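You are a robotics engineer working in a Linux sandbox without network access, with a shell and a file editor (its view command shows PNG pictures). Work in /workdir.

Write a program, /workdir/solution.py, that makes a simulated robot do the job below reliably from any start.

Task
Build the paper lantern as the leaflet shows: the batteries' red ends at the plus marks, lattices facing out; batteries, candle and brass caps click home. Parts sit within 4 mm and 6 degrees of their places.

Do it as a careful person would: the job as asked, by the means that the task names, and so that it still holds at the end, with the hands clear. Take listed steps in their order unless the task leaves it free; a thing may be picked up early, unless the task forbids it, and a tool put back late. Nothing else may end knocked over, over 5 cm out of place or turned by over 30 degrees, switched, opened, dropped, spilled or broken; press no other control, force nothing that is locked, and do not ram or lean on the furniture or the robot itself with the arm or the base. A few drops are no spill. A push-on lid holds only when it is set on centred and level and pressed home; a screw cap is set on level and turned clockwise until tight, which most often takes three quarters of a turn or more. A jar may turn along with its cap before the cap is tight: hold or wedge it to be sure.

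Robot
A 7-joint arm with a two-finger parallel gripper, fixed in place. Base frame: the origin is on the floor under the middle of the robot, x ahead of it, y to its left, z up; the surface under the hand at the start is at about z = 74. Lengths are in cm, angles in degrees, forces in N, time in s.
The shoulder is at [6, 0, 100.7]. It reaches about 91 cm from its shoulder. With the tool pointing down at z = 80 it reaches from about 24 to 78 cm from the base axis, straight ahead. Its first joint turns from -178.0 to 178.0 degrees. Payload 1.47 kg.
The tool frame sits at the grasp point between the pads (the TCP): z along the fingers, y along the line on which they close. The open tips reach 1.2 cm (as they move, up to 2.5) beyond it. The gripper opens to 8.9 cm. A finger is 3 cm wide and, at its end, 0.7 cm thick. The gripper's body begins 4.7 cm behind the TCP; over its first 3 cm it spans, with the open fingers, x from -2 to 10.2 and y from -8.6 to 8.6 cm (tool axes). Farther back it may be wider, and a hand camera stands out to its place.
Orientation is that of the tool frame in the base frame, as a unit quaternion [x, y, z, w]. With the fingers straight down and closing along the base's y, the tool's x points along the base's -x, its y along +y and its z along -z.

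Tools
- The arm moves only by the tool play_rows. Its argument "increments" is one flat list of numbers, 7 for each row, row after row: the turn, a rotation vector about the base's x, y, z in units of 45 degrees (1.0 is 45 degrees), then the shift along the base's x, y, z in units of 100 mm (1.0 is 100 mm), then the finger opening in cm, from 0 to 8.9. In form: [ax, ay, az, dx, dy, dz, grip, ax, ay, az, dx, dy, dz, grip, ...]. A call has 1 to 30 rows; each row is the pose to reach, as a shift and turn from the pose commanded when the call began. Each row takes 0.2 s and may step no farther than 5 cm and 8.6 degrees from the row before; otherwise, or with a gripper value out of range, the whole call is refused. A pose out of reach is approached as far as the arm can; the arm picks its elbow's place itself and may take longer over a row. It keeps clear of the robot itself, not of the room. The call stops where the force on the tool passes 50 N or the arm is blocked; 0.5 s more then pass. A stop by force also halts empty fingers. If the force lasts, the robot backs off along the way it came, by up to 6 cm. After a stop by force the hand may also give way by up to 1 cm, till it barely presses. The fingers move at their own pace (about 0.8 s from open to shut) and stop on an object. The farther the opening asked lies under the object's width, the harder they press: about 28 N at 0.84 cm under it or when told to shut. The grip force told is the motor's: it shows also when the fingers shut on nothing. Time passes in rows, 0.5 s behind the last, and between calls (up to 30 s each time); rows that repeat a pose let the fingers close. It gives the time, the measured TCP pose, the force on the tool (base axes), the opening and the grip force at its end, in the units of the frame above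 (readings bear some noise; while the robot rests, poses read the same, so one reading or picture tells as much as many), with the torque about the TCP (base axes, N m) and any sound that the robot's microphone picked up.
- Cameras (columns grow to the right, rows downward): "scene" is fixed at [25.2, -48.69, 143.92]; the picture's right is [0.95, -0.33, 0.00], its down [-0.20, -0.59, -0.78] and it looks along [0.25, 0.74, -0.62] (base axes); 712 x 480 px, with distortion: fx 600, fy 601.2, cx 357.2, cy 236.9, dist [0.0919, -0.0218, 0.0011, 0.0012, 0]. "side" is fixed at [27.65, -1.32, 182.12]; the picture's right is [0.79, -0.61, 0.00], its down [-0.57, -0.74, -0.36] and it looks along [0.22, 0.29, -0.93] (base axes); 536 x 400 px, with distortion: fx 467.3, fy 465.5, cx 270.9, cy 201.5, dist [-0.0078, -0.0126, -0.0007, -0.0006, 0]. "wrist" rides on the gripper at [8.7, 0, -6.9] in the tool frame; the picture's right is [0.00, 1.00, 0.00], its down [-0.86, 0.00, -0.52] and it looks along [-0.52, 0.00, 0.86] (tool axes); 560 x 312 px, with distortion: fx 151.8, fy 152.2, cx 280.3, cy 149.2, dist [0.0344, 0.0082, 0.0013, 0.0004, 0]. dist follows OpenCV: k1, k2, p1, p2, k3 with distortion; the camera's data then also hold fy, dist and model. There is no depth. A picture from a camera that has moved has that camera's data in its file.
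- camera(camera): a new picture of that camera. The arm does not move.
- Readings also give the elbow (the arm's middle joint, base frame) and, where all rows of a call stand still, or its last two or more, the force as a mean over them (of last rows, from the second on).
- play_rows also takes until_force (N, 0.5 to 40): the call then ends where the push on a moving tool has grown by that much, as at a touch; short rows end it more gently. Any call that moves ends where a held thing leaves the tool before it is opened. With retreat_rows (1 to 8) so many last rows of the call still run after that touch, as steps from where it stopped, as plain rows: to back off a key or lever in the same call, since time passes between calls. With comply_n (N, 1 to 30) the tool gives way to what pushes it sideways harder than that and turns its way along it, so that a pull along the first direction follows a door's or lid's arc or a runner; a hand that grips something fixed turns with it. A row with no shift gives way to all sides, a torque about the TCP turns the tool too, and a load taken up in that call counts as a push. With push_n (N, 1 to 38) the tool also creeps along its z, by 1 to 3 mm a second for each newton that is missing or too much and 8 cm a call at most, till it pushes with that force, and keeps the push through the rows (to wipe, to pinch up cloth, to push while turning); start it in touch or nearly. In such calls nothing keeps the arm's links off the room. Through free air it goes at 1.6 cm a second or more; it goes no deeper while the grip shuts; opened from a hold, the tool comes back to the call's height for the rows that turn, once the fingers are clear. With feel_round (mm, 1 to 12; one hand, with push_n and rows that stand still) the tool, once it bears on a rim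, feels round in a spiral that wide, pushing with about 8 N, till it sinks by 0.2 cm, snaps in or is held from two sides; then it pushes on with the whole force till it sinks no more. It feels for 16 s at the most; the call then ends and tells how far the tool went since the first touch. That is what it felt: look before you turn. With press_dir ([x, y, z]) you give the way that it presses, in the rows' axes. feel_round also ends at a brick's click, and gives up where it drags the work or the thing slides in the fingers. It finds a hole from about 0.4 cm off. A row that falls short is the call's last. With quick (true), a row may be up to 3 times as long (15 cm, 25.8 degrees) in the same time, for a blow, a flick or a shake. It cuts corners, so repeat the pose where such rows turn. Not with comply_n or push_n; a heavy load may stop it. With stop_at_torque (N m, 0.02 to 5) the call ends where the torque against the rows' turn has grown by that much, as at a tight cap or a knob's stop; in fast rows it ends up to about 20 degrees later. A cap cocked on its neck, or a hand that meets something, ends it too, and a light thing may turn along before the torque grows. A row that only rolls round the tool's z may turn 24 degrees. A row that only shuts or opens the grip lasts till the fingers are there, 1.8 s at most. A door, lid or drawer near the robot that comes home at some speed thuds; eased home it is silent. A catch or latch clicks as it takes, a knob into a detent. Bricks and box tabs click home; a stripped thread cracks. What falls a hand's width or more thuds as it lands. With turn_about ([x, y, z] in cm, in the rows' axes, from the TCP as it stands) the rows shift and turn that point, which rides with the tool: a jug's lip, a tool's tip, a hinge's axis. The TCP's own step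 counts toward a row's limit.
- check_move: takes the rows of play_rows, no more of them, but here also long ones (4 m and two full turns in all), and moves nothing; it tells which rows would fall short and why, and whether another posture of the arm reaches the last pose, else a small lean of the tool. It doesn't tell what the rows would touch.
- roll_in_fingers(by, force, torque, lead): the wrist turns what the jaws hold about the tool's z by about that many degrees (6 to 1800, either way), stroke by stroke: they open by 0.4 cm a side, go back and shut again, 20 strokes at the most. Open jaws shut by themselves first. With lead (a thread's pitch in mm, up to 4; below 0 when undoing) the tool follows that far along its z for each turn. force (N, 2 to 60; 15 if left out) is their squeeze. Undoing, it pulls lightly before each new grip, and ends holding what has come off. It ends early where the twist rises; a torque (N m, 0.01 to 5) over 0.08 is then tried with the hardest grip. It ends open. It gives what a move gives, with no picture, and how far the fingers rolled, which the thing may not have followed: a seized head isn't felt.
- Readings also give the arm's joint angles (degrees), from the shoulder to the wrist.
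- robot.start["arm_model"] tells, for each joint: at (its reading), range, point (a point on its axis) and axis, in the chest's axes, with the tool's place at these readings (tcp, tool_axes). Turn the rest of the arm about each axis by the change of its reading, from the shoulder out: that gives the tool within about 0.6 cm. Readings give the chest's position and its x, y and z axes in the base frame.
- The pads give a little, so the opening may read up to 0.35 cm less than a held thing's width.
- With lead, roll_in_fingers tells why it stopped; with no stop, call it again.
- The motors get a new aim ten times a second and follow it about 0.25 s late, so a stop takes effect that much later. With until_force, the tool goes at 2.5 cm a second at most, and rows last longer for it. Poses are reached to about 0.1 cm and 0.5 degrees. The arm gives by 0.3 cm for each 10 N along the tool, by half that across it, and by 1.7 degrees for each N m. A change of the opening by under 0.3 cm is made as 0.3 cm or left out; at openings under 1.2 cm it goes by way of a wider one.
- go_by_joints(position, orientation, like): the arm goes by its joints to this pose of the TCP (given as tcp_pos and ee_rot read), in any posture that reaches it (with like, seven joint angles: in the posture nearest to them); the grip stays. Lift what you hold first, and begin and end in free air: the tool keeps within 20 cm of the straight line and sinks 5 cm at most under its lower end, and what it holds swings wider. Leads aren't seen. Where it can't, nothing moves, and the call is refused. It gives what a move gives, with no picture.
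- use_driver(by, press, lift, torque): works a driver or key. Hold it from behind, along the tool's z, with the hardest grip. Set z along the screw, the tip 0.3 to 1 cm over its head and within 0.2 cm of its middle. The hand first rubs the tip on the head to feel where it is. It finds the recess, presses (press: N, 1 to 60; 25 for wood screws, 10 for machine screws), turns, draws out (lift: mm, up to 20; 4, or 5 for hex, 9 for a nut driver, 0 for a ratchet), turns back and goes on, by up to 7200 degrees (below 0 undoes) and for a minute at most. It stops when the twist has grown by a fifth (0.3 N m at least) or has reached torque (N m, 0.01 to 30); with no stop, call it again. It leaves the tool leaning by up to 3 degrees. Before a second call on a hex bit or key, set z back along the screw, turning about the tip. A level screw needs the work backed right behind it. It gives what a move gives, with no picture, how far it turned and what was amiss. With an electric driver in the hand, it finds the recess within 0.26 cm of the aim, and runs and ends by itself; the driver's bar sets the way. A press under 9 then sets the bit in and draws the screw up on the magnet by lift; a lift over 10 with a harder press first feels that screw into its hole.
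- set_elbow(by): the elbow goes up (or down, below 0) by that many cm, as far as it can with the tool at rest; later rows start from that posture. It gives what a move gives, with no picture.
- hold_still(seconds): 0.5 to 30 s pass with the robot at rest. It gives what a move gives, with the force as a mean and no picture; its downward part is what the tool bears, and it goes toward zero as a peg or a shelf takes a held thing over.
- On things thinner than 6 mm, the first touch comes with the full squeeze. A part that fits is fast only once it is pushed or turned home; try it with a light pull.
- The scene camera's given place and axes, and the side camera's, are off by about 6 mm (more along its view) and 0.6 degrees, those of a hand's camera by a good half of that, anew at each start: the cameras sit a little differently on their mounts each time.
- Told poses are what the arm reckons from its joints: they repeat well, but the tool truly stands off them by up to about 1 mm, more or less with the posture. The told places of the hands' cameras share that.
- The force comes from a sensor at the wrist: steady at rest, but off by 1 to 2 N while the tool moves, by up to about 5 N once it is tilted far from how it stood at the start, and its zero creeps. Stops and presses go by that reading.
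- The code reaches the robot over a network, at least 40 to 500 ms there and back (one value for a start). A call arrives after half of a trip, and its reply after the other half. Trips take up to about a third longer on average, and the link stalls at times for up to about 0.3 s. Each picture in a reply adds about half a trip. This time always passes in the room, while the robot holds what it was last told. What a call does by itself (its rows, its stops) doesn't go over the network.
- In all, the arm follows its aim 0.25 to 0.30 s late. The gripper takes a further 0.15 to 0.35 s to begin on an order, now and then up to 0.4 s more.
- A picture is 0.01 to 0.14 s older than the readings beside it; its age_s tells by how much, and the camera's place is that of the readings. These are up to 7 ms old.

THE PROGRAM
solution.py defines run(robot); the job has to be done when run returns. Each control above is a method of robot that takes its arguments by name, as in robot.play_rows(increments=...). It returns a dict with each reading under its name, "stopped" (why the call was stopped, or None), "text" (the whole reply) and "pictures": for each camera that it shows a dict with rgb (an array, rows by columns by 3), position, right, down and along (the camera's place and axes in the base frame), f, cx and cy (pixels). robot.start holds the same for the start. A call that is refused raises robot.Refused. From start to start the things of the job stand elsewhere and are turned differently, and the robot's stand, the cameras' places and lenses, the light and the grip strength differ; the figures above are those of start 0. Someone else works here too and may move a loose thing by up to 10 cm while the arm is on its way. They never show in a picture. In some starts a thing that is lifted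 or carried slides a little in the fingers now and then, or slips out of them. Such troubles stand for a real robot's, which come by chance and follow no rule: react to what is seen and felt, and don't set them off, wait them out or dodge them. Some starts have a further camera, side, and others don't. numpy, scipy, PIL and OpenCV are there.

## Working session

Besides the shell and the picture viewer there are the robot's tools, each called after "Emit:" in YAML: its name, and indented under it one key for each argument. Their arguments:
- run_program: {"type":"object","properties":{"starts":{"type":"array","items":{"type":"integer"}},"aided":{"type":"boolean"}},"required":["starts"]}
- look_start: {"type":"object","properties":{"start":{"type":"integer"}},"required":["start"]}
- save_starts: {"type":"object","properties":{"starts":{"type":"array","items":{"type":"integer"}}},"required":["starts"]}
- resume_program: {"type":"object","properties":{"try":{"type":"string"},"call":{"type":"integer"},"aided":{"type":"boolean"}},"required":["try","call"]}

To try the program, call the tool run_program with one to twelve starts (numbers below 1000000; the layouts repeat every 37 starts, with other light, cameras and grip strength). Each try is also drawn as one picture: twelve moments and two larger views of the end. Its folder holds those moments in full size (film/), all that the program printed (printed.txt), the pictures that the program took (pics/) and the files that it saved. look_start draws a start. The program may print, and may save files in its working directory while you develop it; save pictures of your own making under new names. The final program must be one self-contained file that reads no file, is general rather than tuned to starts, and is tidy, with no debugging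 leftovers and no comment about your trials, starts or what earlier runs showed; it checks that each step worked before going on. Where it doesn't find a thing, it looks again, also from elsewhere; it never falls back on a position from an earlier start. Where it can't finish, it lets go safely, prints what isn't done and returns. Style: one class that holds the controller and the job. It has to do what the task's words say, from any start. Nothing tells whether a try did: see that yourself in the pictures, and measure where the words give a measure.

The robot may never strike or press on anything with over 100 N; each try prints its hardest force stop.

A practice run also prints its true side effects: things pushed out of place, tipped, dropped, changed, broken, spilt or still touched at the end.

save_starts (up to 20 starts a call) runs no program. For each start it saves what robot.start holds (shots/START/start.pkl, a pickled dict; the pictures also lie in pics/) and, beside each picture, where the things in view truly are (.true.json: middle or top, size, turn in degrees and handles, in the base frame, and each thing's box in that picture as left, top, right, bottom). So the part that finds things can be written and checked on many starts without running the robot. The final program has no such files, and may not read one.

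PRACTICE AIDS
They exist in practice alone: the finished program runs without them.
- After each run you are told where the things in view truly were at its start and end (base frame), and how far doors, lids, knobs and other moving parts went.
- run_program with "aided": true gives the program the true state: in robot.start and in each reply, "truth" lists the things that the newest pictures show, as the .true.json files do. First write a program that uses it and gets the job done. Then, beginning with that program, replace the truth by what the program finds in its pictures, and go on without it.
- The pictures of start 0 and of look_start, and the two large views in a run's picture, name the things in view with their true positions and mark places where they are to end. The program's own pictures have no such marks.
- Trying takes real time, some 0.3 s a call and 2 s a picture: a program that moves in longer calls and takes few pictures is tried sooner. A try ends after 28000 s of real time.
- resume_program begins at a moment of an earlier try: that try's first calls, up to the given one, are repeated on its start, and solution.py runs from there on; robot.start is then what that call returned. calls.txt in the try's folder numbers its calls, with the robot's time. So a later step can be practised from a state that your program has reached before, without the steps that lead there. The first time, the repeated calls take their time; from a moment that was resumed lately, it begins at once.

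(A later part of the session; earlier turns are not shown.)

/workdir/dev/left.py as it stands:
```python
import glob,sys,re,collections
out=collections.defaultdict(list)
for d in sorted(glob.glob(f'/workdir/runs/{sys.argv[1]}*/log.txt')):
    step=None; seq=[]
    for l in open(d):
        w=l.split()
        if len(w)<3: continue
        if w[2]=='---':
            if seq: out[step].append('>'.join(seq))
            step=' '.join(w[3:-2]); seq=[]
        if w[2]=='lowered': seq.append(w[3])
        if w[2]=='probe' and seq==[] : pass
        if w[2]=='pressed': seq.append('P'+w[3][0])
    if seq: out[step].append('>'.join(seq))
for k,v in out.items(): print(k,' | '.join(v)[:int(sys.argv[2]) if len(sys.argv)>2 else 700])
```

Emit:
run_program:
  starts: [2,4,6,7,20,30]
  aided: true

```text
start 2: the program ran to its end; ended at 614 s after 337 calls; force stops 0; side effects: none; picture: runs/020_start2/film.png
truly, at the start (base frame, cm): lantern plinth middle [36.8, -15.9, 76.0], turned 148.0 degrees; grooved post middle [44.9, -33.6, 83.0], turned -90.0 degrees; grooved post middle [44.9, -40.1, 83.0], turned -90.0 degrees; grooved post middle [44.9, -46.6, 83.0], turned -90.0 degrees; grooved post middle [44.8, -53.1, 83.0], turned -90.0 degrees; cream lattice panel middle [43.4, 21.7, 80.7], turned -89.0 degrees; red lattice panel middle [43.7, 7.3, 80.7], turned -89.0 degrees; cream lattice panel middle [50.4, 21.8, 80.7], turned -89.0 degrees; red lattice panel middle [50.7, 7.4, 80.7], turned -89.0 degrees; top rail middle [24.5, -37.9, 75.4], turned -90.0 degrees; top rail middle [29.5, -37.9, 75.4], turned -90.0 degrees; top rail middle [34.5, -37.9, 75.4], turned -90.0 degrees; top rail middle [39.5, -37.9, 75.4], turned -90.0 degrees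; lantern roof middle [33.2, 7.3, 77.1], turned -89.0 degrees; lantern battery middle [25.1, -60.4, 74.7], turned -179.0 degrees; lantern battery middle [30.1, -53.1, 75.9], turned -90.0 degrees
truly, at the end (base frame, cm): lantern plinth middle [36.8, -15.9, 76.0], turned 148.0 degrees; grooved post middle [28.6, -17.9, 83.0], turned -31.0 degrees; grooved post middle [38.7, -24.2, 83.0], turned 58.0 degrees; grooved post middle [34.8, -7.7, 83.0], turned -122.0 degrees; grooved post middle [45.1, -14.0, 83.0], turned 148.0 degrees; cream lattice panel middle [44.1, 21.7, 80.7], turned -89.0 degrees; red lattice panel middle [43.7, 7.3, 80.7], turned -89.0 degrees; cream lattice panel middle [39.9, -10.9, 82.7], turned 148.0 degrees; red lattice panel middle [50.7, 7.4, 80.7], turned -89.0 degrees; top rail middle [24.5, -37.9, 75.4], turned -90.0 degrees; top rail middle [29.5, -37.9, 75.4], turned -90.0 degrees; top rail middle [34.5, -37.9, 75.4], turned -90.0 degrees; top rail middle [39.5, -37.9, 75.4], turned -90.0 degrees; lantern roof middle [33.2, 7.3, 77.1], turned -89.0 degrees; lantern battery middle [38.7, -13.1, 77.9], turned 148.0 degrees; lantern battery middle [35.1, -18.9, 78.0], turned 148.0 degrees
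134 251s SLID #44 candle s0.62 c0.52 n227 at[ 36.56 -15.96   [-0.16  0.07  2.51]
250 456s SLID #80 cream panel s0.68 c0.81 n213 at[ 39.85 -10 [-0.03  0.31  0.1 ]
288 520s TROUBLE there is no way to take a cream panel
292 528s TROUBLE there is no way to take a cream panel
296 536s TROUBLE there is no way to take a cream panel
300 541s TROUBLE there is no way to take a cream panel
Stopped: the cream panels are not all in place
Not done: cream panels, red panels, lower rails, upper rails, brass caps, roof

start 4: the program ran to its end; ended at 977 s after 579 calls; force stops 0; side effects: none; picture: runs/020_start4/film.png
truly, at the start (base frame, cm): lantern plinth middle [46.2, -14.2, 76.0], turned 92.0 degrees; grooved post middle [54.5, -31.3, 83.0], turned -93.0 degrees; grooved post middle [54.3, -37.8, 83.0], turned -93.0 degrees; grooved post middle [54.0, -44.3, 83.0], turned -93.0 degrees; grooved post middle [53.7, -50.8, 83.0], turned -93.0 degrees; cream lattice panel middle [46.2, 29.2, 80.7], turned -93.0 degrees; red lattice panel middle [45.4, 14.8, 80.7], turned -93.0 degrees; cream lattice panel middle [53.2, 28.8, 80.7], turned -93.0 degrees; red lattice panel middle [52.4, 14.4, 80.7], turned -93.0 degrees; top rail middle [34.0, -34.7, 75.4], turned -93.0 degrees; top rail middle [39.0, -34.9, 75.4], turned -93.0 degrees; top rail middle [44.0, -35.2, 75.4], turned -93.0 degrees; top rail middle [49.0, -35.4, 75.4], turned -93.0 degrees; lantern roof middle [34.9, 10.4, 77.1], turned -161.0 degrees; lantern battery middle [30.0, -52.1, 75.3], turned 9.0 degrees; lantern battery middle [40.0, -55.3, 75.3], turned -87.0 degrees
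truly, at the end (base frame, cm): lantern plinth middle [46.2, -14.2, 76.0], turned 92.0 degrees; grooved post middle [40.4, -20.4, 83.0], turned 3.0 degrees; grooved post middle [40.0, -8.4, 83.0], turned -87.0 degrees; grooved post middle [52.4, -20.0, 83.0], turned 92.0 degrees; grooved post middle [52.0, -8.0, 83.0], turned -178.0 degrees; cream lattice panel middle [53.7, 23.8, 76.4], turned -107.0 degrees; red lattice panel middle [56.9, 11.3, 80.7], turned -109.0 degrees; cream lattice panel middle [69.2, 21.8, 81.5], turned -111.0 degrees; red lattice panel middle [64.1, 8.7, 80.7], turned -109.0 degrees; top rail middle [34.0, -34.7, 75.4], turned -93.0 degrees; top rail middle [39.0, -34.9, 75.4], turned -93.0 degrees; top rail middle [44.0, -35.2, 75.4], turned -93.0 degrees; top rail middle [49.0, -35.4, 75.4], turned -93.0 degrees; lantern roof middle [45.8, 10.0, 77.1], turned -178.0 degrees; lantern battery middle [42.8, -14.4, 78.0], turned 92.0 degrees; lantern battery middle [49.6, -14.0, 78.0], turned 92.0 degrees
39 77s MISHAP a battery slipped out of the fingers
39 77s TROUBLE a battery slipped out of the fingers
224 402s SLID #74 post s0.66 c1.00 n277 at[ 52.31 -19.83  86 [-0.02  0.26  0.28]
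257 466s SLID #88 cream panel s0.68 c0.90 n177 at[53.02 28.0 [-0.    2.11 -7.43]
262 478s MISHAP a panel met something over its grooves
266 483s MISHAP a panel met something over its grooves
Stopped: the cream panels are not all in place
Not done: cream panels, red panels, lower rails, upper rails, brass caps, roof

start 6: the program ran to its end; ended at 2024 s after 1168 calls; force stops 0; side effects: none; picture: runs/020_start6/film.png
truly, at the start (base frame, cm): lantern plinth middle [38.1, -2.4, 76.0], turned -33.0 degrees; grooved post middle [49.6, -26.7, 83.0], turned -95.0 degrees; grooved post middle [49.0, -33.2, 83.0], turned -95.0 degrees; grooved post middle [48.4, -39.6, 83.0], turned -95.0 degrees; grooved post middle [47.7, -46.1, 83.0], turned -95.0 degrees; cream lattice panel middle [42.4, 32.6, 80.7], turned -92.0 degrees; red lattice panel middle [41.8, 18.2, 80.7], turned -92.0 degrees; cream lattice panel middle [49.4, 32.3, 80.7], turned -92.0 degrees; red lattice panel middle [48.8, 17.9, 80.7], turned -92.0 degrees; top rail middle [23.2, -21.0, 74.6], turned -84.0 degrees; top rail middle [33.9, -29.5, 75.4], turned -95.0 degrees; top rail middle [38.8, -30.0, 75.4], turned -95.0 degrees; top rail middle [43.8, -30.5, 75.4], turned -95.0 degrees; lantern roof middle [27.9, 20.2, 77.1], turned -90.0 degrees; lantern battery middle [31.0, -48.1, 75.5], turned -43.0 degrees; lantern battery middle [29.4, -38.0, 75.5], turned 80.0 degrees
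truly, at the end (base frame, cm): lantern plinth middle [38.1, -2.4, 76.0], turned -33.0 degrees; grooved post middle [29.8, -4.3, 83.0], turned -32.0 degrees; grooved post middle [39.9, -10.7, 83.0], turned 57.0 degrees; grooved post middle [36.4, 5.8, 83.1], turned -123.0 degrees; grooved post middle [46.4, -0.6, 83.0], turned 147.0 degrees; cream lattice panel middle [34.8, -7.5, 82.7], turned -32.0 degrees; red lattice panel middle [43.2, -5.7, 82.7], turned 57.0 degrees; cream lattice panel middle [41.4, 2.5, 82.7], turned 147.0 degrees; red lattice panel middle [33.1, 0.8, 82.7], turned -123.0 degrees; top rail middle [34.9, -7.5, 89.4], turned -33.0 degrees; top rail middle [41.4, 2.6, 89.4], turned -33.0 degrees; top rail middle [33.1, 0.8, 89.4], turned 57.0 degrees; top rail middle [43.2, -5.7, 89.4], turned 57.0 degrees; lantern roof middle [27.9, 20.2, 77.1], turned -90.0 degrees; lantern battery middle [40.0, 0.3, 77.9], turned -33.0 degrees; lantern battery middle [36.4, -5.4, 77.9], turned -33.0 degrees
379 677s MISHAP a rail stuck on its way down
397 714s MISHAP a rail stuck on its way down
448 817s MISHAP a rail stuck on its way down
466 854s MISHAP a rail stuck on its way down
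484 891s MISHAP a rail stuck on its way down
485 891s SLID #141 rail s0.73 c0.88 n444 at[43.71 -5.85 94.4 [ 0.02 -0.22 -0.68]
Stopped: the brass caps are not all in place
Not done: brass caps, roof

start 7: the program ran to its end; ended at 1916 s after 928 calls; force stops 0; side effects: lantern knob0 is still touched; picture: runs/020_start7/film.png
truly, at the start (base frame, cm): lantern plinth middle [42.8, 41.5, 76.0], turned -43.0 degrees; grooved post middle [59.0, 29.9, 83.0], turned -53.0 degrees; grooved post middle [62.9, 24.7, 83.0], turned -53.0 degrees; grooved post middle [66.8, 19.5, 83.0], turned -53.0 degrees; grooved post middle [70.7, 14.3, 83.0], turned -53.0 degrees; cream lattice panel middle [9.4, 68.2, 80.7], turned -38.0 degrees; red lattice panel middle [20.8, 59.4, 80.7], turned -38.0 degrees; cream lattice panel middle [13.7, 73.8, 80.7], turned -38.0 degrees; red lattice panel middle [25.1, 64.9, 80.7], turned -38.0 degrees; top rail middle [40.1, 20.1, 75.4], turned -40.0 degrees; top rail middle [49.3, 17.2, 75.4], turned -53.0 degrees; top rail middle [53.3, 20.2, 75.4], turned -53.0 degrees; top rail middle [57.3, 23.2, 75.4], turned -53.0 degrees; lantern roof middle [20.1, 46.9, 77.1], turned 147.0 degrees; lantern battery middle [57.2, 3.7, 75.9], turned -140.0 degrees; lantern battery middle [68.4, 1.9, 74.7], turned -110.0 degrees
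truly, at the end (base frame, cm): lantern plinth middle [42.8, 41.5, 76.0], turned -43.0 degrees; grooved post middle [43.1, 33.0, 83.0], turned 47.0 degrees; grooved post middle [42.5, 50.0, 83.1], turned -133.0 degrees; grooved post middle [51.3, 41.8, 83.1], turned 137.0 degrees; grooved post middle [34.4, 41.2, 83.1], turned -44.0 degrees; cream lattice panel middle [47.0, 45.9, 82.7], turned 136.0 degrees; red lattice panel middle [47.2, 37.5, 82.7], turned 47.0 degrees; cream lattice panel middle [38.8, 37.1, 82.7], turned -43.0 degrees; red lattice panel middle [38.5, 45.7, 82.7], turned -133.0 degrees; top rail middle [38.8, 37.1, 89.4], turned 137.0 degrees; top rail middle [46.9, 45.9, 89.4], turned 137.0 degrees; top rail middle [38.5, 45.6, 89.4], turned 47.0 degrees; top rail middle [47.2, 37.4, 89.4], turned 47.0 degrees; lantern roof middle [20.1, 46.9, 77.1], turned 147.0 degrees; lantern battery middle [45.2, 44.0, 77.9], turned -43.0 degrees; lantern battery middle [40.5, 39.0, 77.9], turned -43.0 degrees
365 785s MISHAP a rail stuck on its way down
383 828s MISHAP a rail stuck on its way down
401 870s MISHAP a rail stuck on its way down
436 946s MISHAP a rail stuck on its way down
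460 995s MISHAP a rail does not sit in its place
460 995s TROUBLE a rail does not sit in its place
Stopped: there is no way for the hand
Stopped: there is no way for the hand
Not done: brass caps, roof

start 20: the program ran to its end; ended at 381 s after 201 calls; force stops 0; side effects: lantern candle is still touched; picture: runs/020_start20/film.png
truly, at the start (base frame, cm): lantern plinth middle [46.5, -4.5, 76.0], turned -166.0 degrees; grooved post middle [52.9, -24.3, 83.0], turned -87.0 degrees; grooved post middle [53.3, -30.7, 83.0], turned -87.0 degrees; grooved post middle [53.6, -37.2, 83.0], turned -87.0 degrees; grooved post middle [53.9, -43.7, 83.0], turned -87.0 degrees; cream lattice panel middle [47.6, 29.9, 80.7], turned -95.0 degrees; red lattice panel middle [46.4, 15.5, 80.7], turned -95.0 degrees; cream lattice panel middle [54.6, 29.3, 80.7], turned -95.0 degrees; red lattice panel middle [53.4, 15.0, 80.7], turned -95.0 degrees; top rail middle [31.1, -18.9, 75.3], turned 103.0 degrees; top rail middle [37.8, -29.3, 75.4], turned -87.0 degrees; top rail middle [42.8, -29.0, 75.4], turned -87.0 degrees; top rail middle [47.8, -28.8, 75.4], turned -87.0 degrees; lantern roof middle [37.5, 15.1, 77.1], turned -75.0 degrees; lantern battery middle [25.2, -51.4, 74.7], turned -60.0 degrees; lantern battery middle [48.0, -53.4, 74.7], turned -116.0 degrees
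truly, at the end (base frame, cm): lantern plinth middle [46.5, -4.5, 76.0], turned -166.0 degrees; grooved post middle [52.9, -24.3, 83.0], turned -87.0 degrees; grooved post middle [53.3, -30.7, 83.0], turned -87.0 degrees; grooved post middle [53.6, -37.2, 83.0], turned -87.0 degrees; grooved post middle [53.9, -43.7, 83.0], turned -87.0 degrees; cream lattice panel middle [47.6, 29.9, 80.7], turned -95.0 degrees; red lattice panel middle [46.4, 15.5, 80.7], turned -95.0 degrees; cream lattice panel middle [54.6, 29.3, 80.7], turned -95.0 degrees; red lattice panel middle [53.4, 15.0, 80.7], turned -95.0 degrees; top rail middle [31.1, -18.9, 75.3], turned 103.0 degrees; top rail middle [37.8, -29.3, 75.4], turned -87.0 degrees; top rail middle [42.8, -29.0, 75.4], turned -87.0 degrees; top rail middle [47.8, -28.8, 75.4], turned -87.0 degrees; lantern roof middle [37.5, 15.1, 77.1], turned -75.0 degrees; lantern battery middle [47.4, -7.8, 77.9], turned -166.0 degrees; lantern battery middle [45.7, -1.2, 77.9], turned -166.0 degrees
150 333s SHORT None
153 337s SHORT None
153 337s MISHAP the arm did not get where it was sent
156 341s SHORT None
158 344s SHORT None
158 344s MISHAP the arm did not get where it was sent
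Stopped: the arm did not get where it was sent
Stopped: the arm did not get where it was sent
Not done: candle, posts, cream panels, red panels, lower rails, upper rails, brass caps, roof

start 30: the program ran to its end; ended at 575 s after 282 calls; force stops 0; side effects: none; picture: runs/020_start30/film.png
truly, at the start (base frame, cm): lantern plinth middle [43.4, 46.8, 76.0], turned 166.0 degrees; grooved post middle [61.5, 33.2, 83.0], turned -45.0 degrees; grooved post middle [66.1, 28.6, 83.0], turned -45.0 degrees; grooved post middle [70.7, 24.0, 83.0], turned -45.0 degrees; grooved post middle [75.3, 19.4, 83.0], turned -45.0 degrees; cream lattice panel middle [17.4, 70.2, 80.7], turned -44.0 degrees; red lattice panel middle [27.8, 60.2, 80.7], turned -44.0 degrees; cream lattice panel middle [22.3, 75.2, 80.7], turned -44.0 degrees; red lattice panel middle [32.6, 65.2, 80.7], turned -44.0 degrees; top rail middle [46.2, 16.5, 75.4], turned 129.0 degrees; top rail middle [53.7, 19.3, 75.4], turned -45.0 degrees; top rail middle [57.2, 22.8, 75.4], turned -45.0 degrees; top rail middle [60.7, 26.4, 75.4], turned -45.0 degrees; lantern roof middle [19.1, 54.0, 77.1], turned -131.0 degrees; lantern battery middle [59.2, 1.1, 75.1], turned 7.0 degrees; lantern battery middle [65.0, 13.8, 75.5], turned -148.0 degrees
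truly, at the end (base frame, cm): lantern plinth middle [43.4, 46.8, 76.0], turned 166.0 degrees; grooved post middle [47.8, 39.5, 83.0], turned 76.0 degrees; grooved post middle [59.1, 49.9, 75.0], turned -137.0 degrees; grooved post middle [39.0, 54.1, 83.0], turned -104.0 degrees; grooved post middle [36.2, 42.4, 83.0], turned -14.0 degrees; cream lattice panel middle [17.4, 70.2, 80.7], turned -44.0 degrees; red lattice panel middle [27.8, 60.2, 80.7], turned -44.0 degrees; cream lattice panel middle [22.3, 75.2, 80.7], turned -44.0 degrees; red lattice panel middle [32.6, 65.2, 80.7], turned -44.0 degrees; top rail middle [46.2, 16.5, 75.4], turned 128.0 degrees; top rail middle [53.7, 19.3, 75.4], turned -45.0 degrees; top rail middle [57.2, 22.8, 75.4], turned -45.0 degrees; top rail middle [60.7, 26.4, 75.4], turned -45.0 degrees; lantern roof middle [19.1, 54.0, 77.1], turned -131.0 degrees; lantern battery middle [42.5, 43.5, 77.9], turned 166.0 degrees; lantern battery middle [44.3, 50.1, 77.9], turned 166.0 degrees
133 284s SLID #46 candle s0.62 c0.50 n219 at[35.69 31.65 79. [-0.17  0.06  1.05]
178 371s MISHAP a post slipped out of the fingers
178 371s TROUBLE a post slipped out of the fingers
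186 390s TROUBLE there is no way to take a post
225 477s TROUBLE there is no way to take a post
229 484s TROUBLE there is no way to take a post
Stopped: the posts are not all in place
Not done: posts, cream panels, red panels, lower rails, upper rails, brass caps, roof
```

```bash
cd /workdir; python dev/left.py 020 900 | grep -v "^batt\|^posts"; cat > dev/tr.py <<'E'
"tr.py RUN: condensed troubles"
import glob,sys,re
for d in sorted(glob.glob(f'/workdir/runs/{sys.argv[1]}*'),key=lambda d:int(d.split('start')[1])):
    out=[]; prev=None
    for l in open(d+'/log.txt'):
        w=l.split()
        if len(w)>2 and w[0].isdigit() and w[2] in('MISHAP','TROUBLE','SHORT','MAKING','NUDGE','END'):
            t=' '.join(w[3:10]) if w[2] in('MISHAP','TROUBLE') else ' '.join(w[2:5]) if w[2]!='SHORT' else 'SHORT'
            if prev and prev[1]==t:
                if w[0]!=prev[3]: prev[2]+=1; prev[3]=w[0]
            else: prev=[w[0],t,1,w[0]]; out.append(prev)
    print(d.split('/')[-1],'; '.join(f'{n} {t}'+(f' x{c}' if c>1 else '') for n,t,c,_ in out)[:int(sys.argv[2]) if len(sys.argv)>2 else 600])
E
python dev/tr.py 020
```

```text
candle 0.09>PT | 0.05>PT | 0.11>PT | 0.38>PT | 0.19>PT
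cream panels 0.04 | 0.04 | 0.07 | -0.02 | -0.0
red panels 0.05 | 0.03 | -0.02 | -0.01
lower rails 0.14 | 0.09 | 0.06 | 0.06
upper rails 1.2>H1.03>1.01>0.92>H0.90>0.39>0.37>H0.38>1.26>H1.22>1.21>0.61>H0.61>0.63>0.64>H0.62>1.12>H0.94>0.92>0.74>H0.49>0.27>0.26>H0.24 | 1.24>H1.21>1.19>1.17>H0.93>0.93>0.73>H0.56>1.26>H1.17>1.14>1.14>H1.16>0.57>0.43>H0.30>1.2>H0.72>0.74>0.75>H0.76>0.75>0.63>H0.44 | 1.23>H0.83>0.56>0.57>H0.60>0.61>0.61>H0.60>1.25>H1.17>1.04>0.93>H0.94>0.95>0.88>H0.88>1.23>H0.58>0.57>0.53>H0.23>0.22>0.23>H0.25 | 0.62>H0.62>0.59>0.59>H0.59>0.49>0.31>H0.26>1.19>H1.17>1.12>1.06>H0.86>0.85>0.85>H0.84>1.19>H0.99>1.01>0.89>H0.56>0.32>0.34>H0.29 | 1.2>H1.18>1.15>1.1>H0.92>0.93>0.73>H0.51>1.21>H1.16>1.13>1.16>H1.12>0.56>0.43>H0.22 | 0.65>H0.31>0.31>0.3>H0.30>0.31>0.29>H-0.01 | 1.25>H1.25>1.21>1.21>H1.25>1.1>0.85>H0.87>0.86>H0.82>0.83>0.84>H0.82>0.8>0.77>H0.78>1.17>H1.16>1.11>1.11>H1.12>0.52>0.37>H0.20
brass caps 0.59 | 0.25>PT | 0.15 | 0.19>PT | 0.12>PT | 0.04>PT
020_start2 288 there is no way to take a x11; 337 END cpu 79
020_start4 39 a battery slipped out of the fingers; 262 a panel met something over its grooves x4; 309 a panel did not go into its x2; 386 a cream panel was not found again; 400 a panel met something over its grooves x18; 522 there is no way to take a x7; 579 END cpu 81
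020_start6 379 a rail stuck on its way down x7; 580 a cap does not sit in its x2; 679 a plinth was not found again x2; 755 SHORT; 760 a plinth was not found again; 815 SHORT; 820 a plinth was not found again x5; 1045 there is no way to take a x8; 1151 END cpu 232
020_start7 365 a rail stuck on its way down x4; 460 a rail does not sit in its; 520 a rail stuck on its way down x2; 616 there is no way to take a; 691 a plinth was not found again x2; 766 SHORT; 771 a plinth was not found again x2; 844 the plinth was not found again; 918 a plinth was not found again; 918 there is no way for the hand; 918 END cpu 153
020_start20 150 SHORT x2; 153 the arm did not get where it; 156 SHORT x2; 158 the arm did not get where it; 161 SHORT x2; 163 the arm did not get where it; 166 SHORT x2; 168 the arm did not get where it; 171 SHORT x2; 173 the arm did not get where it; 176 SHORT x2; 178 the arm did not get where it; 180 SHORT x2; 182 the arm did not get where it; 184 SHORT x2; 186 END cpu 41
020_start30 178 a post slipped out of the fingers; 186 there is no way to take a x16; 282 END cpu 46
```

```bash
cd /workdir && wc -l src/* && ls runs | tail -30
```

```text
  218 src/a_geom.py
  245 src/b_model.py
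  198 src/c_fit.py
  231 src/d_find.py
  374 src/e_plan.py
  650 src/m_builder.py
 1916 total
015_start3
015_start4
015_start5
015_start6
016_start10
016_start2
016_start20
016_start26
016_start27
016_start3
016_start33
016_start4
016_start6
016_start7
016_start8
016_start9
017_start2
018_start1
018_start2
018_start4
018_start5
018_start6
018_start7
019_start1
020_start2
020_start20
020_start30
020_start4
020_start6
020_start7
```

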